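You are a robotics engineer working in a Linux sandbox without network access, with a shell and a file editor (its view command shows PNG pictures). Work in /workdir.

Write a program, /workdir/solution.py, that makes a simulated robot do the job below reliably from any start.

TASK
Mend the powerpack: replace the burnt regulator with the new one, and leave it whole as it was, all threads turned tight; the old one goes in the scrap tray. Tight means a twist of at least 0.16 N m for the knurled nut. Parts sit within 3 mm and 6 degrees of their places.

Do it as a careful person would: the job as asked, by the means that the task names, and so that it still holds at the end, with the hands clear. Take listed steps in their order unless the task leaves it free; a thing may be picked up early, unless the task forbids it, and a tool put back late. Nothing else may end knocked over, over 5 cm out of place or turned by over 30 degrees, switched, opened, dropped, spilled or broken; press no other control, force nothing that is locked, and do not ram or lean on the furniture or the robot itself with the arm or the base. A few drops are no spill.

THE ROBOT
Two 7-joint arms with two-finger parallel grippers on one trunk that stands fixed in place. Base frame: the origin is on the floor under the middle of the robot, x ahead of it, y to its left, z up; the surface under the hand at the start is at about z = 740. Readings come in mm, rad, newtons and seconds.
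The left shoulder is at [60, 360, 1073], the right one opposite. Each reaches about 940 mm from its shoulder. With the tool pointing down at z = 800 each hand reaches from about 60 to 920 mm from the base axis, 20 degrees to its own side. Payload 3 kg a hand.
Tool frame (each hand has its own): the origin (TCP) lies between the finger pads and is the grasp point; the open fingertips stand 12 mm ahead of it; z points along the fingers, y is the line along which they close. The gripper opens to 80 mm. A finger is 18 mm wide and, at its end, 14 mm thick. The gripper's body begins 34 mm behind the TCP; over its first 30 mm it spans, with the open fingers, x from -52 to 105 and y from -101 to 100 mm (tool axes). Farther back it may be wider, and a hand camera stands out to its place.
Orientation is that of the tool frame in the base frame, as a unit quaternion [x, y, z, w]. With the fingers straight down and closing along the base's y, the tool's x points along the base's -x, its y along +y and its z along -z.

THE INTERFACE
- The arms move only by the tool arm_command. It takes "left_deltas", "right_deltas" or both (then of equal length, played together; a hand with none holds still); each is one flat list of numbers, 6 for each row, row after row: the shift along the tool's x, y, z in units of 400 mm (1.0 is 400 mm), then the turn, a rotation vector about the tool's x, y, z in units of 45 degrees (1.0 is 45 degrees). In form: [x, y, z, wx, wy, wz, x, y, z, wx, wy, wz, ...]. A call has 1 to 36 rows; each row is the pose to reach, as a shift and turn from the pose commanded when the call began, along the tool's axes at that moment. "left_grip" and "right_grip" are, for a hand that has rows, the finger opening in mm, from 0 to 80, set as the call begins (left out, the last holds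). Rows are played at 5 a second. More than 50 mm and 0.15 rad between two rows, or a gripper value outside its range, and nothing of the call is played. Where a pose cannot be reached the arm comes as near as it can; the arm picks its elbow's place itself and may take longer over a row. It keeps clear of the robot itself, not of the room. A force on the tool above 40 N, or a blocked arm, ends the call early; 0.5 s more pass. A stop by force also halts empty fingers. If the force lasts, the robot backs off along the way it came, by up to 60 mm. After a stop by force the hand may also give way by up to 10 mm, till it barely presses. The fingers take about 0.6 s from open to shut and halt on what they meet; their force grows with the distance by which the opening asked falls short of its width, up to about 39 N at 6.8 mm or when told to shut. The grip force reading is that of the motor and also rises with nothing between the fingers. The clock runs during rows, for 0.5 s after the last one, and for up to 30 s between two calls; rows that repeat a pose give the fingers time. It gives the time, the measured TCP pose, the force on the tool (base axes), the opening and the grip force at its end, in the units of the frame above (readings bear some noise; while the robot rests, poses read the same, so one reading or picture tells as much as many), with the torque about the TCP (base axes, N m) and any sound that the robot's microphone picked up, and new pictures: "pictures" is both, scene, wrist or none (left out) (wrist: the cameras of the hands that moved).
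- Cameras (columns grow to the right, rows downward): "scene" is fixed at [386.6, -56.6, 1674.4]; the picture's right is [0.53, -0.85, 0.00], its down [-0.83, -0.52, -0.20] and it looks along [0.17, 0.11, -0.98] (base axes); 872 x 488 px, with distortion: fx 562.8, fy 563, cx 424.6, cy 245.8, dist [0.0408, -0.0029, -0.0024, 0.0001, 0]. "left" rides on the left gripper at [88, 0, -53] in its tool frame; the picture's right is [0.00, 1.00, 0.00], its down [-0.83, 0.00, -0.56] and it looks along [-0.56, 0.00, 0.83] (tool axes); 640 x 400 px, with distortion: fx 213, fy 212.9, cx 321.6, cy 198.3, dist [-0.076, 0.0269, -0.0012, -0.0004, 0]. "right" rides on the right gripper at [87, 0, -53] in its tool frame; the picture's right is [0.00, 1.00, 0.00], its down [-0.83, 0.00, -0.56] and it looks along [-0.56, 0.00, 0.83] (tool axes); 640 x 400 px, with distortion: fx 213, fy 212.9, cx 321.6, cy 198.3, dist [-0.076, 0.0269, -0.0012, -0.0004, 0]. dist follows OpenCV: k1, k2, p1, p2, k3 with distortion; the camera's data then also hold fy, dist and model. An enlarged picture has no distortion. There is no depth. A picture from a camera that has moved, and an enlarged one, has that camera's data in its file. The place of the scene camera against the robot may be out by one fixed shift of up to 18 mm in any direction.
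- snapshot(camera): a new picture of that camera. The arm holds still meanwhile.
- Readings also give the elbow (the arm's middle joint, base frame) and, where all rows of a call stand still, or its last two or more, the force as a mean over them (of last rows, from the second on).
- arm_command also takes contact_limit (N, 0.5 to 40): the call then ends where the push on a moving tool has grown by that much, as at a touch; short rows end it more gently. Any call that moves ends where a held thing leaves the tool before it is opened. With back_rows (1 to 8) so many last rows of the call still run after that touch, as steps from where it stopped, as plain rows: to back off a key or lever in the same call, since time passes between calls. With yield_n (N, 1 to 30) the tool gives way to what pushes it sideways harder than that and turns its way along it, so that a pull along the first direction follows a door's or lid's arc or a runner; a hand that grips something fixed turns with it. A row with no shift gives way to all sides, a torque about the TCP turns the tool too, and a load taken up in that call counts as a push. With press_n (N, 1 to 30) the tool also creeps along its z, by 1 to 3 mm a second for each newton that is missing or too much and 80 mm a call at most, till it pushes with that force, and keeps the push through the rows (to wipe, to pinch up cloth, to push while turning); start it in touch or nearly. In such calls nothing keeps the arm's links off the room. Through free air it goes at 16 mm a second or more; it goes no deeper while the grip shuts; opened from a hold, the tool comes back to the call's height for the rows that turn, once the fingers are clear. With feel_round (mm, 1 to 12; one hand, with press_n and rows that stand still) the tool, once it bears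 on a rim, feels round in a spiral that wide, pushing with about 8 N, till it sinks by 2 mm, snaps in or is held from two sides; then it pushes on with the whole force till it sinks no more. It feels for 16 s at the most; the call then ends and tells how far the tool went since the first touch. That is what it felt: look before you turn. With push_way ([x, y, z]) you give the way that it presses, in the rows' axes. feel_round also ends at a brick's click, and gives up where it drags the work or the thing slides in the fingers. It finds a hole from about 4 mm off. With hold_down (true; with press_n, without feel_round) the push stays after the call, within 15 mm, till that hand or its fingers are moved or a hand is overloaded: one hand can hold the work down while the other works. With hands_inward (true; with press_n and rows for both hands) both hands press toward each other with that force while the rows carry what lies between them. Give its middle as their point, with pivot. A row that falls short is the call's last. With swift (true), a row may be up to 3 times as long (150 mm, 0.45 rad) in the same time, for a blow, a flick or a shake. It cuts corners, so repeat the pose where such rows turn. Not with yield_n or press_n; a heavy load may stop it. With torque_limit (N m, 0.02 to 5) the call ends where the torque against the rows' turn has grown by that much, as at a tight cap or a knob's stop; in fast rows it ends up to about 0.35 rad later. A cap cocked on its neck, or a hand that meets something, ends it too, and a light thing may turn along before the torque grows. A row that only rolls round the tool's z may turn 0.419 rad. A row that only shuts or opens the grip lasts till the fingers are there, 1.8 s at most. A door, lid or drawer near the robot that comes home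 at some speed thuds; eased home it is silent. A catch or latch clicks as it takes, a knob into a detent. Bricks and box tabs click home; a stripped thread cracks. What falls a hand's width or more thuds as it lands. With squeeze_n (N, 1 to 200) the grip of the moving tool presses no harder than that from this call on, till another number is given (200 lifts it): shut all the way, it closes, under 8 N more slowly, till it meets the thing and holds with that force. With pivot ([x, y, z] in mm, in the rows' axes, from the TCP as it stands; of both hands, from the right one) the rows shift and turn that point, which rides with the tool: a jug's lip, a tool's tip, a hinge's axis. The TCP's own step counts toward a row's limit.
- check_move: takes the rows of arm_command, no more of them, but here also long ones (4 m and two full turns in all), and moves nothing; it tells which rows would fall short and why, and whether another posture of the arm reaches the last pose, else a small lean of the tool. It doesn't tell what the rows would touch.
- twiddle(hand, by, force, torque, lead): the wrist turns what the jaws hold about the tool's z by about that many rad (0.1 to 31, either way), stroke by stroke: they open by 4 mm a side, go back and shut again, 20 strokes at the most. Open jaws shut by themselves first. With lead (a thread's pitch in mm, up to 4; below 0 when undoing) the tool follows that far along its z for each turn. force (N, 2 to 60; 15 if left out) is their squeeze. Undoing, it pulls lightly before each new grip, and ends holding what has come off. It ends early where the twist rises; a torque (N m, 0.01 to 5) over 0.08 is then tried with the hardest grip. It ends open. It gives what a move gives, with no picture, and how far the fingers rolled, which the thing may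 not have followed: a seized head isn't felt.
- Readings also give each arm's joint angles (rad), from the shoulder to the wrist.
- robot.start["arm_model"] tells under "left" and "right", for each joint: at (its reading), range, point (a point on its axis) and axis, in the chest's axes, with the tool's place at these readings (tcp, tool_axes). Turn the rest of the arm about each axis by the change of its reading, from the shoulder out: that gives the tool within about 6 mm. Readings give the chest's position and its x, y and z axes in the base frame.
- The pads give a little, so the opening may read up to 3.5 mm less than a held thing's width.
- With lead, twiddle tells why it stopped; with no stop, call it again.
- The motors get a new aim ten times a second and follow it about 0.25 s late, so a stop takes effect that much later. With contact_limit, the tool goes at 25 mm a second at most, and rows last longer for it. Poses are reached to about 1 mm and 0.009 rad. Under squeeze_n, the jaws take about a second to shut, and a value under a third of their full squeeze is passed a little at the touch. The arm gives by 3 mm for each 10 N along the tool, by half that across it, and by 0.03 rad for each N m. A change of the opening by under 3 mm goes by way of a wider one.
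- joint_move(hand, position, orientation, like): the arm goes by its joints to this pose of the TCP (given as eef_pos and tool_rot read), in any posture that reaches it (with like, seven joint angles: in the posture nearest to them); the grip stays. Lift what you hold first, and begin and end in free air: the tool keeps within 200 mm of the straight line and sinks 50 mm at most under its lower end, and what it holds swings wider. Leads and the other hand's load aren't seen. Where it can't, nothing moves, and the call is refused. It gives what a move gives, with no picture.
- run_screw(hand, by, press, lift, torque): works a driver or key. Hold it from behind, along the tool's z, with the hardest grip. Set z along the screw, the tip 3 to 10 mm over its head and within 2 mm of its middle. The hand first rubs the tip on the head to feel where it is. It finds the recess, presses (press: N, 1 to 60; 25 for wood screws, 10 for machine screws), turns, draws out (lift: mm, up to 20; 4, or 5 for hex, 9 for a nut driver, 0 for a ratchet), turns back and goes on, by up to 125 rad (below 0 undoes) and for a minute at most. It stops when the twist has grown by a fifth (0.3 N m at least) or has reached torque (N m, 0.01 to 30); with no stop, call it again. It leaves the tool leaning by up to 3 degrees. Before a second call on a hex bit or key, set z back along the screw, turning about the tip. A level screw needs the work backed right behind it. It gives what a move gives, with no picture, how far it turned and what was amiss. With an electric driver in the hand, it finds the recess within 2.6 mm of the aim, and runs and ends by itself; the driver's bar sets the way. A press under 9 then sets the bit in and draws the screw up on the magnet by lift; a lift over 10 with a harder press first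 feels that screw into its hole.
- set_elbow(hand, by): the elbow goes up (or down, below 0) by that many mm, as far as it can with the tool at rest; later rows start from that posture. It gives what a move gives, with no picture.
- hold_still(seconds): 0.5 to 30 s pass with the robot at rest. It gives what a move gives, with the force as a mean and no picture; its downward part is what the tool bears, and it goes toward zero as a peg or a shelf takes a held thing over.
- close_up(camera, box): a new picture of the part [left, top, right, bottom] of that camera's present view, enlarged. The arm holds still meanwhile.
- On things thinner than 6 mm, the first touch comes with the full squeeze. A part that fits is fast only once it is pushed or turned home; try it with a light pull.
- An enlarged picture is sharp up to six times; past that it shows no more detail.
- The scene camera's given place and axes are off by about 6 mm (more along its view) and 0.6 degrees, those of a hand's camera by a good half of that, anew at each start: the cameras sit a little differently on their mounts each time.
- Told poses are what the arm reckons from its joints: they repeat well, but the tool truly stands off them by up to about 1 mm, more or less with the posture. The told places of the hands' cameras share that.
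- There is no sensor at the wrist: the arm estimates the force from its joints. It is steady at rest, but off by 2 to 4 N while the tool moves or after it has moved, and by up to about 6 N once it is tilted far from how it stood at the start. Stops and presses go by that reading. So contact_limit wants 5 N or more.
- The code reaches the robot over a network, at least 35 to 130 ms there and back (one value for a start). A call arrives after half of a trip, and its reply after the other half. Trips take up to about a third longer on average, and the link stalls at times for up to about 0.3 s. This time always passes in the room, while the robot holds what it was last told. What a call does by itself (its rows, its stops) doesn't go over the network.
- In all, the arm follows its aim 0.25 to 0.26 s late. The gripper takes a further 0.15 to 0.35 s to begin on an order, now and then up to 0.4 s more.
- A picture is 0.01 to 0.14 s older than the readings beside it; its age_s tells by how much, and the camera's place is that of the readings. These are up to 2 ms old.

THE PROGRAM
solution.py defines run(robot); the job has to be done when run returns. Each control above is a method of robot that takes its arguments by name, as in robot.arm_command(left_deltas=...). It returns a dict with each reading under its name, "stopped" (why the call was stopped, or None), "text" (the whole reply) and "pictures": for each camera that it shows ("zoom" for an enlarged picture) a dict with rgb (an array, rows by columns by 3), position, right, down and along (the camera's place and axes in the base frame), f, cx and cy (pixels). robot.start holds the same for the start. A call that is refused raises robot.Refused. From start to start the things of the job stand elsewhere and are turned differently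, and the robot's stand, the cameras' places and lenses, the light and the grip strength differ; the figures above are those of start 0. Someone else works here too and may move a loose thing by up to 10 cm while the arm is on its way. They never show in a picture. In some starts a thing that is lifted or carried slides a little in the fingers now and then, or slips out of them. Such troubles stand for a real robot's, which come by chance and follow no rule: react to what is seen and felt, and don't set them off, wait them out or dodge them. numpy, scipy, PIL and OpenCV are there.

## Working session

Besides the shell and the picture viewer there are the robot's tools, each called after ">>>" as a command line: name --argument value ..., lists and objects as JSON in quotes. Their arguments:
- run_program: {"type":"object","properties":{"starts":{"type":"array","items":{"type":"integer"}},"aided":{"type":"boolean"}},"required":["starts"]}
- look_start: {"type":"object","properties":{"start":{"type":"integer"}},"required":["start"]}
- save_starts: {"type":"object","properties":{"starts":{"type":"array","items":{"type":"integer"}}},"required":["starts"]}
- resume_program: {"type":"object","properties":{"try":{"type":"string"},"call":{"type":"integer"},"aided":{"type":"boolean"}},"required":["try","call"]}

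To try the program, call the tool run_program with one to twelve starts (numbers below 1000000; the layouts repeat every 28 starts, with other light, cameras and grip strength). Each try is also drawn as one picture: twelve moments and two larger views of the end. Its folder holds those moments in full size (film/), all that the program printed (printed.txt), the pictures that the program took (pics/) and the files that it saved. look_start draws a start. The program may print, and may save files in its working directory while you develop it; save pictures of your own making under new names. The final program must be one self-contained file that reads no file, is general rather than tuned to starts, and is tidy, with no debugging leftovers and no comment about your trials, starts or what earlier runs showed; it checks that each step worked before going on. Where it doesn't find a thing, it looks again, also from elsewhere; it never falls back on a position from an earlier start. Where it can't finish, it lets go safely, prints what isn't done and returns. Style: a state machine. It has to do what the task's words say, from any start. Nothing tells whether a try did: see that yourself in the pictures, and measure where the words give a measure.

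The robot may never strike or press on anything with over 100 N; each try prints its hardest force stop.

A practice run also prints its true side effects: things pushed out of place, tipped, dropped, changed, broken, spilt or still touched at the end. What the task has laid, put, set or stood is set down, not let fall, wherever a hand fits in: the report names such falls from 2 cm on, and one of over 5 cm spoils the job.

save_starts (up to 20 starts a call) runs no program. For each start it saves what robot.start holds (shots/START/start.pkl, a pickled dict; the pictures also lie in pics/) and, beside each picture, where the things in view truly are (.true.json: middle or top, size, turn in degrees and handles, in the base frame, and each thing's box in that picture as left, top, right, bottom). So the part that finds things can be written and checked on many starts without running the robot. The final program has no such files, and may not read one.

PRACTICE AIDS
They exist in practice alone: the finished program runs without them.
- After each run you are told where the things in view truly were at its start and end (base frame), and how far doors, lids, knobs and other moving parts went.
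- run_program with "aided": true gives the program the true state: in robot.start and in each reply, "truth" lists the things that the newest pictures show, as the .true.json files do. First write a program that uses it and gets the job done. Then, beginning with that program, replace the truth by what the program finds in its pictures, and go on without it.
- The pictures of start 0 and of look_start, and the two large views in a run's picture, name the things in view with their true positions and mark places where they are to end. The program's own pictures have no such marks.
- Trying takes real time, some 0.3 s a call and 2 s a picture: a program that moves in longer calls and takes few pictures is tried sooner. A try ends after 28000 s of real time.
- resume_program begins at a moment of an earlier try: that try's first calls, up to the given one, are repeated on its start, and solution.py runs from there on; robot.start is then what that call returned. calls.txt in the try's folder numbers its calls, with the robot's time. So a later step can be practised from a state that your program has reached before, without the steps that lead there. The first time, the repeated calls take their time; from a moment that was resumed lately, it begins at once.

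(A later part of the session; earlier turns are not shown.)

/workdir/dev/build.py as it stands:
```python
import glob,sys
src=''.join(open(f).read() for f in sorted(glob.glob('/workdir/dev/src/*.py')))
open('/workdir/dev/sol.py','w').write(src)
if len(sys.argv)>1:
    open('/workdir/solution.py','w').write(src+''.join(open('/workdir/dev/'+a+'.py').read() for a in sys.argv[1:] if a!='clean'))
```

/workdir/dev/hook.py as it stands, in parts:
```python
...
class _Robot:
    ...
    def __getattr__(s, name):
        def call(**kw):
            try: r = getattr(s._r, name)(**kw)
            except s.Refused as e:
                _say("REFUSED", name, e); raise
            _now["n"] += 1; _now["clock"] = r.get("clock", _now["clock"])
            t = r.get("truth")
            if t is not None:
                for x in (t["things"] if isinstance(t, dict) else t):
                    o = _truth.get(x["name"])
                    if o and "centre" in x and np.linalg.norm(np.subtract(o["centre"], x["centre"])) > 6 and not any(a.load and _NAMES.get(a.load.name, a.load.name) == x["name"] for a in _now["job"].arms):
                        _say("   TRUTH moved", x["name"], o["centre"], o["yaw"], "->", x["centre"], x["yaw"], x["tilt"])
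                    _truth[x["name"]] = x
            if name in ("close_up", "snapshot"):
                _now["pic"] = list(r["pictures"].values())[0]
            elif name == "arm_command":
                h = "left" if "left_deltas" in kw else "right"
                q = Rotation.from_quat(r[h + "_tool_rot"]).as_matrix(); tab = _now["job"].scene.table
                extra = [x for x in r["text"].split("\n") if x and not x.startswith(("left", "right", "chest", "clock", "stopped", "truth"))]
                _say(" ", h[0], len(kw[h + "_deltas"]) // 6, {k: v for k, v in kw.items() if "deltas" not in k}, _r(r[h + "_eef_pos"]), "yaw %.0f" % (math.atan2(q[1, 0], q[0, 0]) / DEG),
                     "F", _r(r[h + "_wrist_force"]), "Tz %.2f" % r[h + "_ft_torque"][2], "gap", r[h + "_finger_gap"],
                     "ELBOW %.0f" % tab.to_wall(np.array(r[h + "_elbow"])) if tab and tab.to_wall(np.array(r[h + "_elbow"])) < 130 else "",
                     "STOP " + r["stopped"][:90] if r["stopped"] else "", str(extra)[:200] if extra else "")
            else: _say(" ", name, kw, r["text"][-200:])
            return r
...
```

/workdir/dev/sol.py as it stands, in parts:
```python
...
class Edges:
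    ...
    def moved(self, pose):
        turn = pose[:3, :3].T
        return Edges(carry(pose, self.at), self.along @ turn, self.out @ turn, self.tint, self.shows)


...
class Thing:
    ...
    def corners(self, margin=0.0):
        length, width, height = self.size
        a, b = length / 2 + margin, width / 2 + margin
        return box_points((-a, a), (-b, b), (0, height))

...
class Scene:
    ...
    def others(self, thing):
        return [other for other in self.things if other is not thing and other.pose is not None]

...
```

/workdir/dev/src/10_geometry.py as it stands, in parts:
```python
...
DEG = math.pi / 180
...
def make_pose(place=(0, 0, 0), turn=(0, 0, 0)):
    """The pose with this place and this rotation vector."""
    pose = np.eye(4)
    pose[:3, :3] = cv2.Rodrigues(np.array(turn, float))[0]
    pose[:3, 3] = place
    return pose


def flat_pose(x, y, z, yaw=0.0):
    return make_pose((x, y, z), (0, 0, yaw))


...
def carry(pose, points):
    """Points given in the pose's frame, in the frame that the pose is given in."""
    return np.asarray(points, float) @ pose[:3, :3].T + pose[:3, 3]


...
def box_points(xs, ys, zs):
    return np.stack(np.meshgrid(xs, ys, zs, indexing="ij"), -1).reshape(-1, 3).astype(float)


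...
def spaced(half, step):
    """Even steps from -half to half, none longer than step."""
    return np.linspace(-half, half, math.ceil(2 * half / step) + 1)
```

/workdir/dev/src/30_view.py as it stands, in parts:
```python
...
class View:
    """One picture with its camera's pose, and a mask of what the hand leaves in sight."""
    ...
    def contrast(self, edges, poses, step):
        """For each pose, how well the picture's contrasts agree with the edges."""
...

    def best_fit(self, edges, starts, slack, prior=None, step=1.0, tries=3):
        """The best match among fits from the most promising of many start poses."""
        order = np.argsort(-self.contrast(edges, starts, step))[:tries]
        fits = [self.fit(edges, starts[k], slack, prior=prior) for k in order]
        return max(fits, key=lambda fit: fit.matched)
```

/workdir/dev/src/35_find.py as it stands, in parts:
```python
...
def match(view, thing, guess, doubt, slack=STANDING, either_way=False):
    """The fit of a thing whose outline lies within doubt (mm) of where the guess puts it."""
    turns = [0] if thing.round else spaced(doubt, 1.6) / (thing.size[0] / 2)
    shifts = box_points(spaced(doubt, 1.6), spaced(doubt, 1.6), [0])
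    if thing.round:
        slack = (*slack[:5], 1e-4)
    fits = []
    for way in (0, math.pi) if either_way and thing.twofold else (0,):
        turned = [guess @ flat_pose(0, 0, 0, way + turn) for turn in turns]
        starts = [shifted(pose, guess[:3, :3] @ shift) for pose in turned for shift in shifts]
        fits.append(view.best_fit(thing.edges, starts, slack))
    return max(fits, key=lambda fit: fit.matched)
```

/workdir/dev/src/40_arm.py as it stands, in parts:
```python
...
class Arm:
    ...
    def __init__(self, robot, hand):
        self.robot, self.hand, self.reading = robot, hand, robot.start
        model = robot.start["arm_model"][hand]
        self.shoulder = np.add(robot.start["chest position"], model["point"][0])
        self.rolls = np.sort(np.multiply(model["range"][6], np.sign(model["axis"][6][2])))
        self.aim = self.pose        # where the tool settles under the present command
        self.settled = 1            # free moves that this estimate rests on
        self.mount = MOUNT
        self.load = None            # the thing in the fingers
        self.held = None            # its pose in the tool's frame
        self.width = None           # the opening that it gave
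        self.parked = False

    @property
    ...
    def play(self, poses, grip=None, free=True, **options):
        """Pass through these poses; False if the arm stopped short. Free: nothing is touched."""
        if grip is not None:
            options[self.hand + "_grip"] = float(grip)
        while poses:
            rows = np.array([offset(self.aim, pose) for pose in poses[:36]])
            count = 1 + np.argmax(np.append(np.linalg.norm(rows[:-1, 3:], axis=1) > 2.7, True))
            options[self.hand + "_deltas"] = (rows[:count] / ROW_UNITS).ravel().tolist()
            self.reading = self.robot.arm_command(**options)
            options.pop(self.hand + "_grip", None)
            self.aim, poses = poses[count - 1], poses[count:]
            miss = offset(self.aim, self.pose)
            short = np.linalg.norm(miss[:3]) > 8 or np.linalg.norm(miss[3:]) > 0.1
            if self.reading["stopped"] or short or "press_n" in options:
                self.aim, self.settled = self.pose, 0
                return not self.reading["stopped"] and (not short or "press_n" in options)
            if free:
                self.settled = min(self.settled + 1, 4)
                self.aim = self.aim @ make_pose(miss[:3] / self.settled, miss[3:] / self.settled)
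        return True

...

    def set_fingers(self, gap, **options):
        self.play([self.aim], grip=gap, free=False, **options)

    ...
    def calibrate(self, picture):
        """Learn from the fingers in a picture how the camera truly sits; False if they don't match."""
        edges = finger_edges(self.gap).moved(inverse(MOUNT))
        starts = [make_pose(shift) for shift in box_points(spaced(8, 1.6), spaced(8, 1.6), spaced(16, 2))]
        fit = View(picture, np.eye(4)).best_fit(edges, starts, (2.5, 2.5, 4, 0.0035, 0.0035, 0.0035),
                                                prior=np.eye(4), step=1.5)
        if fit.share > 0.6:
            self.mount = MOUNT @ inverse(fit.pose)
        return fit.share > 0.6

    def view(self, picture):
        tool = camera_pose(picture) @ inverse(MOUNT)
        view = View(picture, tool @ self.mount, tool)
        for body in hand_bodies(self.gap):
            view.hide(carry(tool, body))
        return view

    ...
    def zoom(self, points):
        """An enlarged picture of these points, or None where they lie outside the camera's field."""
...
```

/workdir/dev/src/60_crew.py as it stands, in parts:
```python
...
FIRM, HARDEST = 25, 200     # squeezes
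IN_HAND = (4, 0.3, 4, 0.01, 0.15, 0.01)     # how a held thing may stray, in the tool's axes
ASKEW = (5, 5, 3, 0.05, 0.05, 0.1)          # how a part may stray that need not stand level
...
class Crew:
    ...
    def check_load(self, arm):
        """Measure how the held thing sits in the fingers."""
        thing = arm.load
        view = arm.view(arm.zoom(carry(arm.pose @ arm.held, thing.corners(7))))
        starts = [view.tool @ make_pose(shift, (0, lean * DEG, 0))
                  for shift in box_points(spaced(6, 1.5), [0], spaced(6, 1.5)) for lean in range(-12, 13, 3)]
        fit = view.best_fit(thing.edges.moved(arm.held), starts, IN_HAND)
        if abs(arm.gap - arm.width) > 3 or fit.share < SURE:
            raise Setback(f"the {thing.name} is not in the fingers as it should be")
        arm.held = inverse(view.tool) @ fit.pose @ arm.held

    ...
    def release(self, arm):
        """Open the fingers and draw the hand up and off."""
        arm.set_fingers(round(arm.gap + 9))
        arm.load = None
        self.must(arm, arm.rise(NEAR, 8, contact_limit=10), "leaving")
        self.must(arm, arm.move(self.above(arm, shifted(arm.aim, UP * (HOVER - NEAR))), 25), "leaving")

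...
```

```bash
cd /workdir && for s in 1 9; do echo start $s; awk '/TIGHTEN/{f=1} f' runs/018_start$s/log.txt | grep -E "torque_limit|====" | cut -c1-210 | tail -8; done; grep -E "glance|load|lower|plan|SETB|spot|TRUTH|ELBOW" runs/018_start9/log.txt | cut -c1-150 | awk '{$1="";print}'
```

```text
start 1
 511.4 #372   l 7 {'torque_limit': 0.15} [652.7 -38.7 820.5] yaw 84 F [-1.5 -0.8 0.7] Tz 0.00 gap 23.5   
 519.0 #377   l 7 {'torque_limit': 0.15} [652.5 -39.5 820.0] yaw 84 F [-3.3 -1.1 1.9] Tz -0.10 gap 22.8   
 526.0 #382   l 7 {'torque_limit': 0.15} [652.5 -39.4 819.8] yaw 85 F [-0.9 -2.3 0.2] Tz -0.08 gap 23.3   
 533.7 #387   l 7 {'torque_limit': 0.15} [652.6 -39.3 819.4] yaw 85 F [-1.2 -1.6 1.3] Tz -0.07 gap 23.5   
 541.1 #392   l 7 {'torque_limit': 0.15} [652.6 -38.9 819.3] yaw 123 F [-0.3 -0.7 0.2] Tz -0.10 gap 22.8  STOP stopped in row 6 (left hand): the torque grew by the amount asked; the commanded pose is n 
 550.3 #397   l 27 {'torque_limit': 0.3} [653.1 -38.6 819.2] yaw 172 F [1.6 -1.2 -0.3] Tz -0.12 gap 22.8  STOP stopped in row 12 (left hand): the torque grew by the amount asked; the commanded pose is  
 556.9 #403 ===== PUT_BACK turns -0.11 real 865
 556.9 #403 ===== WITHDRAW turns -0.11 real 865
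start 9
 452.5 #311   r 10 {'torque_limit': 0.15} [492.8 -468.7 820.3] yaw 85 F [-1.1 -5.5 0.8] Tz -0.08 gap 23.3   
 461.1 #316   r 10 {'torque_limit': 0.15} [492.9 -468.3 819.9] yaw 86 F [-4.3 -0.8 2.1] Tz -0.02 gap 23.3   
 470.7 #321   r 10 {'torque_limit': 0.15} [492.8 -468.6 819.4] yaw 87 F [-0.5 -2.4 0.4] Tz 0.01 gap 22.9   
 479.2 #326   r 10 {'torque_limit': 0.15} [492.8 -468.4 818.9] yaw 87 F [-2.3 -4.8 1.0] Tz -0.18 gap 22.9   
 486.3 #331   r 10 {'torque_limit': 0.15} [493.8 -467.8 819.4] yaw -174 F [0.5 1.3 0.3] Tz -0.19 gap 22.9  STOP stopped in row 5 (right hand): the torque grew by the amount asked; the commanded pose is  
 491.9 #336   r 27 {'torque_limit': 0.3} [493.1 -466.7 819.4] yaw -120 F [1.4 1.6 -0.8] Tz -0.10 gap 22.9  STOP stopped in row 3 (right hand): the torque grew by the amount asked; the commanded pose is  
 498.6 #342 ===== PUT_BACK turns -0.09 real 789
 498.6 #342 ===== WITHDRAW turns -0.09 real 789
 #4 spot cover [482.4 -460.0 752.0] ERR [-0.6 -1.0 -0.0] yaw -0.3 tilt 0.0/0
 #4 spot new regulator [400.0 -332.8 740.0] ERR [-2.0 -1.8 0.0] yaw -0.3 tilt 0.0/0
 #4 spot scrap tray [744.2 -420.8 740.0]
 #7 glance cover share 1.00/140 step [0.4 0.5 0.1] 0.1 ERR [-0.2 -0.5 0.1] yaw -0.2 tilt 0.0/0
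 #8 glance knurled nut share 0.96/46 step [0.1 -0.4 0.0] 0.0 ERR [-0.5 -0.2 -0.3] yaw 0.0 tilt 0.0/0
 #10 glance knurled nut share 0.87/46 step [-0.3 -0.2 0.2] 0.0 ERR [-0.8 -0.4 -0.1] yaw 0.0 tilt 0.0/0
 #94 plan cover right turn 0 lean 0 skew 0 cost 6 [368 -527 740]
 #98 load knurled nut share 0.90/39 step [0.3 0.1 -0.4] [0.2 -0.3 0.0] ERR [0.7 0.5 -0.8] yaw 0.0 tilt 0.4/0
 #100 load knurled nut share 0.85/39 step [-0.0 -0.0 0.0] [0.0 -0.4 0.0] ERR [1.1 -0.1 -0.5] yaw 0.0 tilt 0.5/0
 #102 load knurled nut share 0.82/39 step [0.7 0.1 -0.3] [-0.1 1.1 -0.0] ERR [0.5 0.2 0.0] yaw 0.0 tilt 1.2/1
 #103 lower knurled nut height 0.0
 #107 glance knurled nut share 0.96/45 step [0.2 -0.0 0.0] -0.0 ERR [0.1 0.6 0.0] yaw 0.0 tilt 0.0/0
 #107 plan cover right turn 0 lean 0 skew 0 cost 6 [368 -527 740]
 #109 glance cover share 1.00/144 step [-0.4 0.0 0.0] 0.0 ERR [-0.6 -0.5 0.1] yaw -0.2 tilt 0.1/0
 #111 glance cover share 1.00/132 step [0.2 -0.1 0.2] -0.0 ERR [-0.3 -0.6 0.3] yaw -0.2 tilt 0.0/0
 #116 load cover share 0.97/118 step [-0.1 -0.2 0.0] [-0.0 0.1 -0.1] ERR [0.3 0.5 0.4] yaw -0.4 tilt 0.2/0
 #118 load cover share 0.92/132 step [4.5 -0.0 4.1] [-0.0 -4.2 0.0] ERR [-1.6 1.8 5.8] yaw -0.3 tilt 4.2/4
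 #120 load cover share 1.00/132 step [-0.2 -0.0 0.1] [-0.0 -0.0 -0.0] ERR [0.3 -0.3 0.8] yaw -0.2 tilt 0.1/0
 #121 lower cover height 0.4
 #125 glance cover share 1.00/144 step [-0.3 -0.5 0.3] 0.1 ERR [-0.3 -0.0 0.3] yaw -0.1 tilt 0.0/0
 #125 plan heat sink right turn 0 lean 0 skew 0 cost 4 [688 -526 740]
 #127 glance powerpack base share 0.90/122 step [-0.9 0.2 -0.0] 0.1 ERR [-0.2 -0.4 -0.0] yaw -0.1 tilt 0.0/0
 #128 glance heat sink share 0.93/102 step [0.4 0.1 0.1] 0.0 ERR [-0.5 -0.0 0.1] yaw -0.1 tilt 0.0/0
 #130 glance heat sink share 0.91/102 step [0.2 -0.0 0.0] -0.0 ERR [-0.3 -0.1 0.1] yaw -0.2 tilt 0.1/0
 #135 load heat sink share 0.96/94 step [-0.2 0.1 12.4] [0.2 0.1 -0.1] ERR [0.1 -0.5 -0.6] yaw -0.2 tilt 0.2/0
 #138 load heat sink share 0.90/94 step [-0.1 0.0 0.1] [0.0 0.1 0.0] ERR [0.1 -0.1 -0.6] yaw -0.3 tilt 0.5/0
 #140 load heat sink share 1.00/94 step [-0.0 -0.0 0.0] [-0.0 0.0 -0.0] ERR [0.2 0.7 -0.5] yaw -0.3 tilt 0.3/0
 #141 lower heat sink height -0.7
 #145 glance heat sink share 1.00/102 step [0.3 0.7 0.0] 0.4 ERR [-0.7 0.4 0.0] yaw 0.2 tilt 0.1/0
 #145 plan burnt regulator right turn 0 lean 0 skew 0 cost 0 [744 -421 744]
 #147 glance powerpack base share 0.85/122 step [0.3 -0.2 -0.2] 0.0 ERR [0.1 -0.5 -0.2] yaw -0.1 tilt 0.0/0
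 #148 glance burnt regulator share 0.77/75 step [0.4 0.1 0.1] 0.1 ERR [-0.2 -0.1 0.1] yaw -0.1 tilt 0.0/0
 #150 glance burnt regulator share 0.76/75 step [0.2 0.2 -0.1] 0.1 ERR [0.1 0.1 -0.0] yaw 0.0 tilt 0.0/0
 #155 load burnt regulator share 1.00/61 step [-0.5 0.1 -0.5] [0.1 0.1 -0.1] ERR [0.7 -0.3 0.2] yaw 0.0 tilt 0.0/0
 #157 glance scrap tray share 1.00/34 step [-0.9 1.1 0.1] 0.4 ERR [-1.7 0.3 0.0] yaw 0.0 tilt 0.1/0 load
 #159 load burnt regulator share 1.00/59 step [-0.0 -0.0 0.0] [-0.1 0.0 -0.0] ERR [-0.3 0.2 -0.6] yaw -0.1 tilt 0.1/0
 #161 load burnt regulator share 0.92/59 step [0.0 0.0 -0.0] [0.1 -0.0 0.0] ERR [-0.2 0.4 -0.7] yaw -0.1 tilt 0.1/0
 #162 lower burnt regulator height -0.5
 #166 glance burnt regulator share 0.87/75 step [0.1 0.5 -0.0] -0.1 ERR [-0.5 -0.2 -0.1] yaw -0.1 tilt 0.0/0
 #166 plan new regulator right turn 180 lean 0 skew 0 cost 1 [447 -429 761]
 #168 glance powerpack base share 0.91/122 step [0.2 0.7 0.1] -0.4 ERR [-0.8 0.2 -0.1] yaw -0.5 tilt 0.1/0
 #171 glance new regulator share 1.00/75 step [1.8 2.3 0.2] 0.4 ERR [-0.2 0.5 0.2] yaw 0.1 tilt 0.0/0
 #173 glance new regulator share 1.00/75 step [-0.4 -0.2 -0.2] 0.0 ERR [-0.6 0.3 0.0] yaw 0.1 tilt 0.1/0
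 #178 load new regulator share 1.00/61 step [-0.6 -0.0 0.1] [-0.1 0.1 0.0] ERR [0.3 -0.8 -0.7] yaw 0.0 tilt 0.2/0
 #180 load new regulator share 1.00/61 step [-0.0 0.0 -0.0] [-0.0 -0.0 -0.0] ERR [0.1 0.1 -1.3] yaw -0.4 tilt 0.2/0
 #181 glance powerpack base share 0.93/122 step [0.2 0.2 0.0] 0.0 ERR [-0.6 0.4 -0.1] yaw -0.5 tilt 0.1/0 load
 #183 load new regulator share 1.00/61 step [0.1 0.0 -0.0] [0.0 -0.1 -0.0] ERR [-0.9 0.7 0.0] yaw 0.4 tilt 0.2/0
 #184 lower new regulator height -0.3
 #188 glance new regulator share 0.89/75 step [-0.5 -0.2 0.4] -0.1 ERR [-0.5 0.7 0.4] yaw 0.5 tilt 0.1/0
 #188 plan heat sink right turn 0 lean 0 skew 0 cost 0 [448 -428 777]
 #191 glance powerpack base share 0.90/122 step [-0.1 -0.2 -0.0] 0.1 ERR [-0.7 0.2 -0.1] yaw -0.4 tilt 0.0/0
 #193 glance heat sink share 1.00/102 step [-0.0 -0.0 -0.2] 0.0 ERR [-0.7 0.4 -0.1] yaw 0.2 tilt 0.2/0
 #194 r 5 {} [689.1 -524.8 782.3] yaw -176 F [-0.8 -0.7 0.7] Tz 0.07 gap 47.4 ELBOW 125
 #195 glance heat sink share 1.00/102 step [0.4 0.2 0.1] 0.0 ERR [-0.3 0.5 -0.0] yaw 0.3 tilt 0.1/0
 #196 r 6 {'contact_limit': 8} [688.8 -524.8 760.3] yaw -176 F [-1.1 0.6 0.9] Tz 0.03 gap 47.4 ELBOW 125
 #197 r 1 {'squeeze_n': 25, 'right_grip': 0.0} [688.7 -524.8 760.3] yaw -176 F [-1.0 0.5 0.8] Tz 0.10 gap 37.7 ELBOW 125
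 #198 r 2 {'contact_limit': 12} [688.6 -524.6 765.8] yaw -176 F [0.2 -0.1 -1.7] Tz 0.03 gap 37.4 ELBOW 125
 #200 load heat sink share 0.90/83 step [-0.2 0.2 0.3] [0.4 0.0 -0.1] ERR [-0.1 0.9 -0.3] yaw 0.3 tilt 0.0/0
 #202 load heat sink share 0.94/83 step [-0.2 0.0 0.1] [0.1 0.1 0.1] ERR [0.2 -0.6 -1.3] yaw -0.4 tilt 0.1/0
 #203 glance powerpack base share 1.00/48 step [-0.3 0.1 0.0] -0.1 ERR [-0.9 0.3 -0.1] yaw -0.5 tilt 0.0/0 load
 #205 load heat sink share 1.00/83 step [0.1 -0.0 -0.1] [-0.1 -0.0 0.0] ERR [-0.2 -0.1 -0.2] yaw -0.2 tilt 0.1/0
 #206 lower heat sink height -0.2
 #210 glance heat sink share 0.94/102 step [0.0 -0.3 0.2] 0.3 ERR [-0.4 0.4 0.1] yaw -0.2 tilt 0.1/0
 #210 plan cover right turn 0 lean 0 skew 0 cost 0 [482 -459 752]
 #212 glance powerpack base share 0.84/122 step [0.3 -0.1 -0.0] -0.0 ERR [-0.6 0.2 -0.1] yaw -0.5 tilt 0.0/0
 #214 glance cover share 1.00/144 step [0.0 0.4 -0.1] 0.0 ERR [-0.3 0.3 0.2] yaw -0.1 tilt 0.0/0
 #216 glance cover share 1.00/132 step [0.0 0.1 0.4] 0.0 ERR [-0.2 0.4 0.6] yaw -0.1 tilt 0.0/0
 #221 load cover share 0.95/120 step [0.4 -0.0 0.7] [-0.0 -0.2 0.0] ERR [-0.1 -0.0 0.4] yaw -0.2 tilt 0.2/0
 #223 load cover share 0.97/120 step [-0.3 -0.1 0.1] [-0.1 0.1 0.0] ERR [0.2 -0.3 -0.1] yaw -0.2 tilt 0.2/0
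 #225 load cover share 1.00/120 step [0.0 -0.0 0.0] [-0.0 -0.0 -0.0] ERR [0.1 0.5 0.0] yaw 0.3 tilt 0.2/0
 #226 lower cover height 0.3
 #230 glance cover share 1.00/144 step [0.1 -0.7 0.1] -0.1 ERR [-0.5 -0.5 0.1] yaw 0.4 tilt 0.0/0
 #230 plan knurled nut right turn 0 lean 0 skew 0 cost 0 [493 -468 805]
 #232 glance cover share 1.00/140 step [-0.1 -0.2 0.4] -0.2 ERR [-0.7 -0.0 0.3] yaw 0.3 tilt 0.1/0
 #234 glance knurled nut share 0.98/45 step [-0.1 -0.1 0.0] -0.0 ERR [0.0 0.5 0.0] yaw 0.0 tilt 0.0/0
 #236 glance knurled nut share 0.85/47 step [-0.1 -0.1 0.2] -0.0 ERR [-0.1 0.4 0.2] yaw 0.0 tilt 0.0/0
 #241 load knurled nut share 0.88/40 step [-0.7 0.0 0.3] [0.1 -0.7 -0.0] ERR [0.2 -0.8 -0.3] yaw 0.0 tilt 0.7/0
 #243 load knurled nut share 0.50/40 step [0.4 0.1 -0.4] [0.1 2.3 0.0] ERR [0.4 0.2 0.7] yaw 0.0 tilt 2.6/1
 #244 glance cover share 1.00/140 step [0.0 0.0 -0.2] 0.1 ERR [-0.7 -0.0 0.2] yaw 0.4 tilt 0.1/0 load
 #246 load knurled nut share 0.90/40 step [-0.6 -0.1 0.5] [0.0 -2.0 0.0] ERR [0.1 0.6 0.2] yaw 0.0 tilt 2.0/2
 #247 lower knurled nut height 6.0
 #255 glance cover share 1.00/140 step [-0.2 0.1 -0.0] 0.1 ERR [0.2 0.1 0.2] yaw -0.4 tilt 0.0/0
 #256 glance knurled nut share 0.91/46 step [0.4 0.6 0.0] 0.0 ERR [0.1 0.4 -0.7] yaw 0.0 tilt 0.0/0
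 #258 glance knurled nut share 0.83/46 step [0.8 0.4 0.1] -0.0 ERR [0.8 0.8 -0.6] yaw 0.0 tilt 0.1/0
```

```bash
cd /workdir && python3 - <<'E'
p='dev/src/30_view.py'; s=open(p).read()
a=s.index("    def best_fit(")
s=s[:a]+'''    def best_fit(self, edges, expected, starts, slack, step=1.0):
        """The best match among fits from the expected pose and the most promising of many others."""
        order = np.argsort(-self.contrast(edges, starts, step))[:4]
        fits = [self.fit(edges, start, slack, prior=expected) for start in [expected, *(starts[k] for k in order)]]
        most = max(fit.matched for fit in fits)
        return next(fit for fit in fits if fit.matched >= 0.97 * most)
'''
open(p,'w').write(s)
p='dev/src/35_find.py'; s=open(p).read()
s=s.replace("fits.append(view.best_fit(thing.edges, starts, slack))","fits.append(view.best_fit(thing.edges, guess @ flat_pose(0, 0, 0, way), starts, slack))")
open(p,'w').write(s)
p='dev/src/40_arm.py'; s=open(p).read()
s=s.replace('''        fit = View(picture, np.eye(4)).best_fit(edges, starts, (2.5, 2.5, 4, 0.0035, 0.0035, 0.0035),
                                                prior=np.eye(4), step=1.5)
''','''        slack = (2.5, 2.5, 4, 0.0035, 0.0035, 0.0035)
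        fit = View(picture, np.eye(4)).best_fit(edges, np.eye(4), starts, slack, step=1.5)
''')
s=s.replace('''    def set_fingers(self, gap, **options):
''','''    def set_fingers(self, gap, **options):
''')
s=s.replace('''        if grip is not None:
            options[self.hand + "_grip"] = float(grip)
''','''        if grip is not None:
            options[self.hand + "_grip"], self.shut = float(grip), grip == 0
''').replace("        self.parked = False\n","        self.shut = False\n        self.parked = False\n")
open(p,'w').write(s)
p='dev/src/60_crew.py'; s=open(p).read()
s=s.replace('''        view = arm.view(arm.zoom(carry(arm.pose @ arm.held, thing.corners(7))))
        starts = [view.tool @ make_pose(shift, (0, lean * DEG, 0))
                  for shift in box_points(spaced(6, 1.5), [0], spaced(6, 1.5)) for lean in range(-12, 13, 3)]
        fit = view.best_fit(thing.edges.moved(arm.held), starts, IN_HAND)
''','''        view = arm.view(arm.zoom(carry(arm.pose @ arm.held, thing.corners(9))))
        shifts = box_points(spaced(9, 1.5), [0], np.arange(-6, 15, 1.5))
        starts = [view.tool @ make_pose(shift, (0, lean * DEG, 0)) for shift in shifts for lean in range(-18, 19, 3)]
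        fit = view.best_fit(thing.edges.moved(arm.held), view.tool, starts, IN_HAND)
''')
s=s.replace("IN_HAND = (4, 0.3, 4,","IN_HAND = (6, 0.3, 6,")
s=s.replace('''        arm.set_fingers(round(arm.gap + 9))
        arm.load = None
''','''        if arm.shut:
            arm.set_fingers(round(arm.gap + 9))
        arm.load = None
''')
open(p,'w').write(s)
p='dev/hook.py'; s=open(p).read()
s=s.replace('''"gap", r[h + "_finger_gap"],''','''"gap", r[h + "_finger_gap"], r[h + "_gripper_force"],''').replace("< 130","< 110")
open(p,'w').write(s)
E
cat > dev/sum.py <<'E'
import sys,glob,re
for d in sys.argv[1:]:
    try: L=open(d+'/log.txt').read().split('\n')
    except FileNotFoundError: print(d,'no log'); continue
    print('###',d.split('/')[-1],L[-2][:60]); st=''; el=999; sh={}
    for l in L:
        if '=====' in l: st=l.split()[3]
        m=re.search(r'ELBOW (-?\d+)',l)
        if m: el=min(el,int(m.group(1)))
        show=False
        if any(k in l for k in('SETBACK','TRUTH','REFUSED','Traceback','Error')): show=True
        if 'roomier [' in l or 'RELAY' in l or ('calibrate' in l and 'True share 1.00' not in l and 'True share 0.9' not in l): show=True
        if 'STOP' in l and "'contact_limit': 6" not in l and 'torque grew' not in l: show=True
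        m=re.search(r'lower (.*) height (-?[\d.]+)',l)
        if m and abs(float(m.group(2)))>1.2 and not(m.group(1)=='knurled nut' and 5.3<float(m.group(2))<6.9): show=True
        m=re.search(r'(glance|load) .* share ([\d.]+)/(\d+)',l)
        if m and (float(m.group(2))<0.65 or int(m.group(3))<25): show=True
        m=re.search(r'(glance|load) .*ERR \[(\S+) (\S+) (\S+)\] yaw (\S+) tilt (\S+)/',l)
        if m and float(m.group(6))<1.5 and (max(abs(float(m.group(2))),abs(float(m.group(3))))>1.8 or abs(float(m.group(4)))>2.2 or abs(float(m.group(5)))>1.5): show=True
        m=re.search(r'load .* step \[(\S+) (\S+) (\S+)\] \[\S+ (\S+)',l)
        if m and 'glance' not in l and (abs(float(m.group(3)))>6 or abs(float(m.group(4)))>6): show=True
        if show: print('  ',st[:10],re.sub(r"'(left|right)_grip'","g",' '.join(l.split()[1:])).replace("'contact_limit'","cl").replace('stopped in row','row')[:210])
    if el<999: print('   elbow',el)
E
python3 dev/build.py hook && python3 -c "import solution"
```

```text
(no output)
```

>>> run_program --starts '[0,4,7,8,11,13,16,18,20,24,26,27]' --aided true

```text
start 0: the program ran to its end; ended at 377 s after 301 calls; force stops 0; side effects: ps sink is still touched; picture: runs/019_start0/film.png
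truly, at the start (base frame, mm): powerpack base middle [741.0, -23.0, 776.0], turned -160.0 degrees; new regulator middle [471.0, 40.0, 748.0], turned -61.0 degrees; powerpack cover middle [741.0, -23.0, 785.0], turned -160.0 degrees; knurled nut middle [755.0, -18.0, 812.0], turned -160.0 degrees; scrap top [639.0, 126.0, 744.0], turned -7.0 degrees; scrap tray middle [639.0, 126.0, 752.0], turned -7.0 degrees
truly, at the end (base frame, mm): powerpack base middle [742.0, -23.0, 776.0], turned -160.0 degrees; new regulator middle [699.0, -39.0, 769.0], turned -160.0 degrees; heat sink middle [787.0, 166.0, 846.0], turned 157.0 degrees; powerpack cover middle [562.0, -151.0, 773.0], turned 140.0 degrees; knurled nut middle [426.0, -39.0, 747.0], turned -112.0 degrees; burnt regulator middle [637.0, 126.0, 752.0], turned 173.0 degrees; scrap top [639.0, 126.0, 744.0], turned -7.0 degrees; scrap tray middle [639.0, 126.0, 752.0], turned -7.0 degrees
Setback (seat the heat sink): the heat sink was not where it had been seen
Setback (seat the heat sink): the heat sink is not in the fingers as it should be
Setback (seat the heat sink): the heat sink is not in the fingers as it should be
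Setback (seat the heat sink): the heat sink is not in the fingers as it should be
Setback (seat the heat sink): the heat sink is not in the fingers as it should be
Setback (seat the heat sink): the heat sink is not in the fingers as it should be
Setback (seat the heat sink): the heat sink is not in the fingers as it should be
Setback (seat the heat sink): the heat sink is not in the fingers as it should be
Setback (seat the heat sink): the heat sink is not in the fingers as it should be
Not done: seat the heat sink; seat the cover; start the nut on its thread; turn the nut tight; put the pack back where it stood; take the hands clear

start 4: the program ran to its end; ended at 767 s after 612 calls; force stops 0; side effects: none; picture: runs/019_start4/film.png
truly, at the start (base frame, mm): powerpack base middle [697.0, -63.0, 776.0], turned -93.0 degrees; new regulator middle [538.0, -124.0, 748.0], turned 80.0 degrees; powerpack cover middle [697.0, -63.0, 785.0], turned -93.0 degrees; knurled nut middle [697.0, -49.0, 812.0], turned -93.0 degrees; scrap top [626.0, 108.0, 744.0], turned 30.0 degrees; scrap tray middle [626.0, 108.0, 752.0], turned 30.0 degrees
truly, at the end (base frame, mm): powerpack base middle [684.0, -39.0, 776.0], turned -94.0 degrees; new regulator middle [534.0, -128.0, 748.0], turned 177.0 degrees; heat sink middle [771.0, 155.0, 751.0], turned -19.0 degrees; powerpack cover middle [443.0, -13.0, 773.0], turned -139.0 degrees; knurled nut middle [545.0, -207.0, 747.0], turned 123.0 degrees; burnt regulator middle [610.0, 100.0, 752.0], turned -60.0 degrees; scrap top [626.0, 108.0, 744.0], turned 30.0 degrees; scrap tray middle [626.0, 108.0, 752.0], turned 30.0 degrees
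Setback (seat the new regulator): the new regulator does not go on its seat
Setback (seat the new regulator): the new regulator does not go on its seat
Setback (seat the new regulator): the new regulator does not go on its seat
Setback (seat the new regulator): the new regulator does not go on its seat
Setback (seat the new regulator): the new regulator does not go on its seat
Setback (seat the new regulator): the new regulator does not go on its seat
Setback (seat the new regulator): the new regulator does not go on its seat
Not done: seat the new regulator; seat the heat sink; seat the cover; start the nut on its thread; turn the nut tight; put the pack back where it stood; take the hands clear

start 7: the program ran to its end; ended at 531 s after 379 calls; force stops 0; side effects: none; picture: runs/019_start7/film.png
truly, at the start (base frame, mm): powerpack base middle [571.0, 15.0, 776.0], turned -122.0 degrees; new regulator middle [654.0, -96.0, 748.0], turned 14.0 degrees; powerpack cover middle [571.0, 15.0, 785.0], turned -122.0 degrees; knurled nut middle [578.0, 27.0, 812.0], turned -122.0 degrees; scrap top [753.0, 230.0, 744.0], turned -135.0 degrees; scrap tray middle [753.0, 230.0, 752.0], turned -135.0 degrees
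truly, at the end (base frame, mm): powerpack base middle [571.0, 15.0, 776.0], turned -121.0 degrees; new regulator middle [548.0, -24.0, 769.0], turned -121.0 degrees; powerpack cover middle [572.0, 15.0, 785.0], turned -121.0 degrees; knurled nut middle [578.0, 27.0, 812.0], turned -3.0 degrees; burnt regulator middle [753.0, 229.0, 752.0], turned 45.0 degrees; scrap top [753.0, 230.0, 744.0], turned -135.0 degrees
The powerpack is mended.

start 8: the program ran to its end; ended at 520 s after 354 calls; force stops 0; side effects: none; picture: runs/019_start8/film.png
truly, at the start (base frame, mm): powerpack base middle [624.0, -116.0, 776.0], turned -130.0 degrees; new regulator middle [440.0, -28.0, 748.0], turned 142.0 degrees; powerpack cover middle [624.0, -116.0, 785.0], turned -130.0 degrees; knurled nut middle [633.0, -105.0, 812.0], turned -130.0 degrees; scrap top [564.0, 56.0, 744.0], turned -44.0 degrees; scrap tray middle [564.0, 56.0, 752.0], turned -44.0 degrees
truly, at the end (base frame, mm): powerpack base middle [621.0, -114.0, 776.0], turned -131.0 degrees; powerpack cover middle [621.0, -114.0, 785.0], turned -131.0 degrees; knurled nut middle [630.0, -103.0, 812.0], turned 125.0 degrees; burnt regulator middle [563.0, 56.0, 752.0], turned -44.0 degrees; scrap top [564.0, 56.0, 744.0], turned -44.0 degrees
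The powerpack is mended.

start 11: the program ran to its end; ended at 164 s after 129 calls; force stops 0; side effects: none; picture: runs/019_start11/film.png
truly, at the start (base frame, mm): powerpack base middle [639.0, 8.0, 776.0], turned -127.0 degrees; new regulator middle [780.0, 55.0, 748.0], turned 125.0 degrees; powerpack cover middle [639.0, 8.0, 785.0], turned -127.0 degrees; knurled nut middle [647.0, 20.0, 812.0], turned -127.0 degrees; scrap top [859.0, 124.0, 744.0], turned -135.0 degrees
truly, at the end (base frame, mm): powerpack base middle [639.0, 8.0, 776.0], turned -127.0 degrees; new regulator middle [780.0, 55.0, 748.0], turned 125.0 degrees; powerpack cover middle [640.0, 9.0, 785.0], turned -127.0 degrees; knurled nut middle [483.0, -95.0, 747.0], turned -96.0 degrees; scrap top [859.0, 124.0, 744.0], turned -135.0 degrees; scrap tray middle [859.0, 124.0, 752.0], turned -135.0 degrees
Setback (lay the cover aside): the left arm stopped lifting the cover: stopped in row 4 (left hand): the held thing left the tool; the commanded pose is now the measured one
Setback (lay the cover aside): the cover was not where it had been seen
Setback (lay the cover aside): the cover was not where it had been seen
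Setback (lay the cover aside): the cover was not where it had been seen
Setback (lay the cover aside): the cover was not where it had been seen
Setback (lay the cover aside): the cover was not where it had been seen
Setback (lay the cover aside): the cover was not where it had been seen
Not done: lay the cover aside; lay the heat sink aside; put the burnt regulator in the scrap tray; seat the new regulator; seat the heat sink; seat the cover; start the nut on its thread; turn the nut tight; put the pack back where it stood; take the hands clear

start 13: the program ran to its end; ended at 524 s after 335 calls; force stops 0; side effects: none; picture: runs/019_start13/film.png
truly, at the start (base frame, mm): powerpack base middle [629.0, -95.0, 776.0], turned -95.0 degrees; new regulator middle [475.0, 11.0, 748.0], turned 175.0 degrees; powerpack cover middle [629.0, -95.0, 785.0], turned -95.0 degrees; knurled nut middle [630.0, -81.0, 812.0], turned -95.0 degrees; scrap top [737.0, 113.0, 744.0], turned -3.0 degrees; scrap tray middle [737.0, 113.0, 752.0], turned -3.0 degrees
truly, at the end (base frame, mm): powerpack base middle [628.0, -95.0, 776.0], turned -95.0 degrees; new regulator middle [625.0, -140.0, 769.0], turned -95.0 degrees; powerpack cover middle [629.0, -95.0, 785.0], turned -95.0 degrees; knurled nut middle [630.0, -81.0, 812.0], turned -14.0 degrees; burnt regulator middle [736.0, 117.0, 752.0], turned -3.0 degrees; scrap top [737.0, 113.0, 744.0], turned -3.0 degrees
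The powerpack is mended.

start 16: the program ran to its end; ended at 576 s after 402 calls; force stops 0; side effects: none; picture: runs/019_start16/film.png
truly, at the start (base frame, mm): powerpack base middle [752.0, -119.0, 776.0], turned -148.0 degrees; new regulator middle [662.0, 55.0, 748.0], turned 88.0 degrees; powerpack cover middle [752.0, -119.0, 785.0], turned -148.0 degrees; knurled nut middle [764.0, -111.0, 812.0], turned -148.0 degrees; scrap top [824.0, 159.0, 744.0], turned -135.0 degrees; scrap tray middle [824.0, 159.0, 752.0], turned -135.0 degrees
truly, at the end (base frame, mm): powerpack base middle [747.0, -122.0, 776.0], turned -148.0 degrees; new regulator middle [709.0, -147.0, 769.0], turned -148.0 degrees; powerpack cover middle [748.0, -123.0, 785.0], turned -148.0 degrees; knurled nut middle [759.0, -115.0, 812.0], turned -163.0 degrees; burnt regulator middle [812.0, 146.0, 752.0], turned 135.0 degrees; scrap top [824.0, 159.0, 744.0], turned -135.0 degrees
Setback (seat the heat sink): the heat sink was not where it had been seen
The powerpack is mended.

start 18: the program ran to its end; ended at 578 s after 434 calls; force stops 0; side effects: none; picture: runs/019_start18/film.png
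truly, at the start (base frame, mm): powerpack base middle [659.0, -173.0, 776.0], turned -140.0 degrees; new regulator middle [534.0, -110.0, 748.0], turned 45.0 degrees; powerpack cover middle [659.0, -173.0, 785.0], turned -140.0 degrees; knurled nut middle [670.0, -165.0, 812.0], turned -140.0 degrees; scrap top [697.0, 76.0, 744.0], turned -147.0 degrees; scrap tray middle [697.0, 76.0, 752.0], turned -147.0 degrees
truly, at the end (base frame, mm): powerpack base middle [657.0, -174.0, 776.0], turned -142.0 degrees; new regulator middle [621.0, -202.0, 769.0], turned -142.0 degrees; powerpack cover middle [657.0, -173.0, 785.0], turned -142.0 degrees; knurled nut middle [668.0, -165.0, 812.0], turned -114.0 degrees; burnt regulator middle [681.0, 66.0, 752.0], turned -147.0 degrees; scrap top [696.0, 76.0, 744.0], turned -147.0 degrees
The powerpack is mended.

start 20: the program ran to its end; ended at 745 s after 611 calls; force stops 0; side effects: none; picture: runs/019_start20/film.png
truly, at the start (base frame, mm): powerpack base middle [667.0, -27.0, 776.0], turned -98.0 degrees; new regulator middle [539.0, -159.0, 748.0], turned -167.0 degrees; powerpack cover middle [667.0, -27.0, 785.0], turned -98.0 degrees; knurled nut middle [669.0, -13.0, 812.0], turned -98.0 degrees; scrap top [551.0, 80.0, 744.0], turned 44.0 degrees; scrap tray middle [551.0, 80.0, 752.0], turned 44.0 degrees
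truly, at the end (base frame, mm): powerpack base middle [669.0, 17.0, 776.0], turned -100.0 degrees; new regulator middle [521.0, -143.0, 748.0], turned 140.0 degrees; heat sink middle [419.0, 4.0, 751.0], turned -40.0 degrees; powerpack cover middle [747.0, 198.0, 773.0], turned -25.0 degrees; knurled nut middle [498.0, -51.0, 747.0], turned -137.0 degrees; burnt regulator middle [549.0, 79.0, 752.0], turned 44.0 degrees; scrap top [551.0, 80.0, 744.0], turned 44.0 degrees; scrap tray middle [551.0, 80.0, 752.0], turned 44.0 degrees
Setback (seat the new regulator): the new regulator does not go on its seat
Setback (seat the new regulator): the new regulator does not go on its seat
Setback (seat the new regulator): the new regulator does not go on its seat
Setback (seat the new regulator): the new regulator does not go on its seat
Setback (seat the new regulator): the new regulator does not go on its seat
Setback (seat the new regulator): the new regulator does not go on its seat
Setback (seat the new regulator): the new regulator does not go on its seat
Not done: seat the new regulator; seat the heat sink; seat the cover; start the nut on its thread; turn the nut tight; put the pack back where it stood; take the hands clear

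start 24: the program ran to its end; ended at 550 s after 383 calls; force stops 0; side effects: none; picture: runs/019_start24/film.png
truly, at the start (base frame, mm): powerpack base middle [661.0, -102.0, 776.0], turned -143.0 degrees; new regulator middle [594.0, 120.0, 748.0], turned -56.0 degrees; powerpack cover middle [661.0, -102.0, 785.0], turned -143.0 degrees; knurled nut middle [672.0, -93.0, 812.0], turned -143.0 degrees; scrap top [767.0, 67.0, 744.0], turned -73.0 degrees; scrap tray middle [767.0, 67.0, 752.0], turned -73.0 degrees
truly, at the end (base frame, mm): powerpack base middle [663.0, -104.0, 776.0], turned -142.0 degrees; heat sink middle [627.0, -133.0, 788.0], turned -142.0 degrees; powerpack cover middle [663.0, -105.0, 785.0], turned -142.0 degrees; knurled nut middle [674.0, -96.0, 812.0], turned -178.0 degrees; burnt regulator middle [765.0, 86.0, 752.0], turned -163.0 degrees; scrap top [767.0, 67.0, 744.0], turned -73.0 degrees
Setback (seat the heat sink): the heat sink was not where it had been seen
The powerpack is mended.

start 26: the program ran to its end; ended at 596 s after 387 calls; force stops 0; side effects: none; picture: runs/019_start26/film.png
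truly, at the start (base frame, mm): powerpack base middle [739.0, -51.0, 776.0], turned -73.0 degrees; new regulator middle [591.0, -200.0, 748.0], turned 120.0 degrees; powerpack cover middle [739.0, -51.0, 785.0], turned -73.0 degrees; knurled nut middle [735.0, -38.0, 812.0], turned -73.0 degrees; scrap top [894.0, 88.0, 744.0], turned -135.0 degrees
truly, at the end (base frame, mm): powerpack base middle [739.0, -51.0, 776.0], turned -74.0 degrees; new regulator middle [752.0, -95.0, 769.0], turned -74.0 degrees; powerpack cover middle [740.0, -51.0, 785.0], turned -74.0 degrees; knurled nut middle [735.0, -37.0, 812.0], turned 46.0 degrees; burnt regulator middle [875.0, 81.0, 752.0], turned 134.0 degrees; scrap top [895.0, 88.0, 744.0], turned -135.0 degrees
The powerpack is mended.

start 27: the program ran to its end; ended at 570 s after 418 calls; force stops 0; side effects: none; picture: runs/019_start27/film.png
truly, at the start (base frame, mm): powerpack base middle [786.0, -70.0, 776.0], turned -151.0 degrees; new regulator middle [579.0, 35.0, 748.0], turned -163.0 degrees; powerpack cover middle [786.0, -70.0, 785.0], turned -151.0 degrees; knurled nut middle [798.0, -63.0, 812.0], turned -151.0 degrees; scrap top [824.0, 159.0, 744.0], turned -135.0 degrees; scrap tray middle [824.0, 159.0, 752.0], turned -135.0 degrees
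truly, at the end (base frame, mm): powerpack base middle [739.0, -72.0, 776.0], turned -151.0 degrees; new regulator middle [700.0, -94.0, 769.0], turned -151.0 degrees; powerpack cover middle [740.0, -72.0, 785.0], turned -151.0 degrees; knurled nut middle [752.0, -65.0, 812.0], turned -154.0 degrees; scrap top [824.0, 159.0, 744.0], turned -135.0 degrees; scrap tray middle [824.0, 159.0, 752.0], turned -135.0 degrees
Setback (put the pack back where it stood): the knurled nut was not where it had been seen
Setback (put the pack back where it stood): the knurled nut was not where it had been seen
Setback (put the pack back where it stood): the knurled nut was not where it had been seen
Setback (put the pack back where it stood): the knurled nut was not where it had been seen
Setback (put the pack back where it stood): the knurled nut was not where it had been seen
Setback (put the pack back where it stood): the knurled nut was not where it had been seen
Setback (put the pack back where it stood): the knurled nut was not where it had been seen
Not done: put the pack back where it stood; take the hands clear
```

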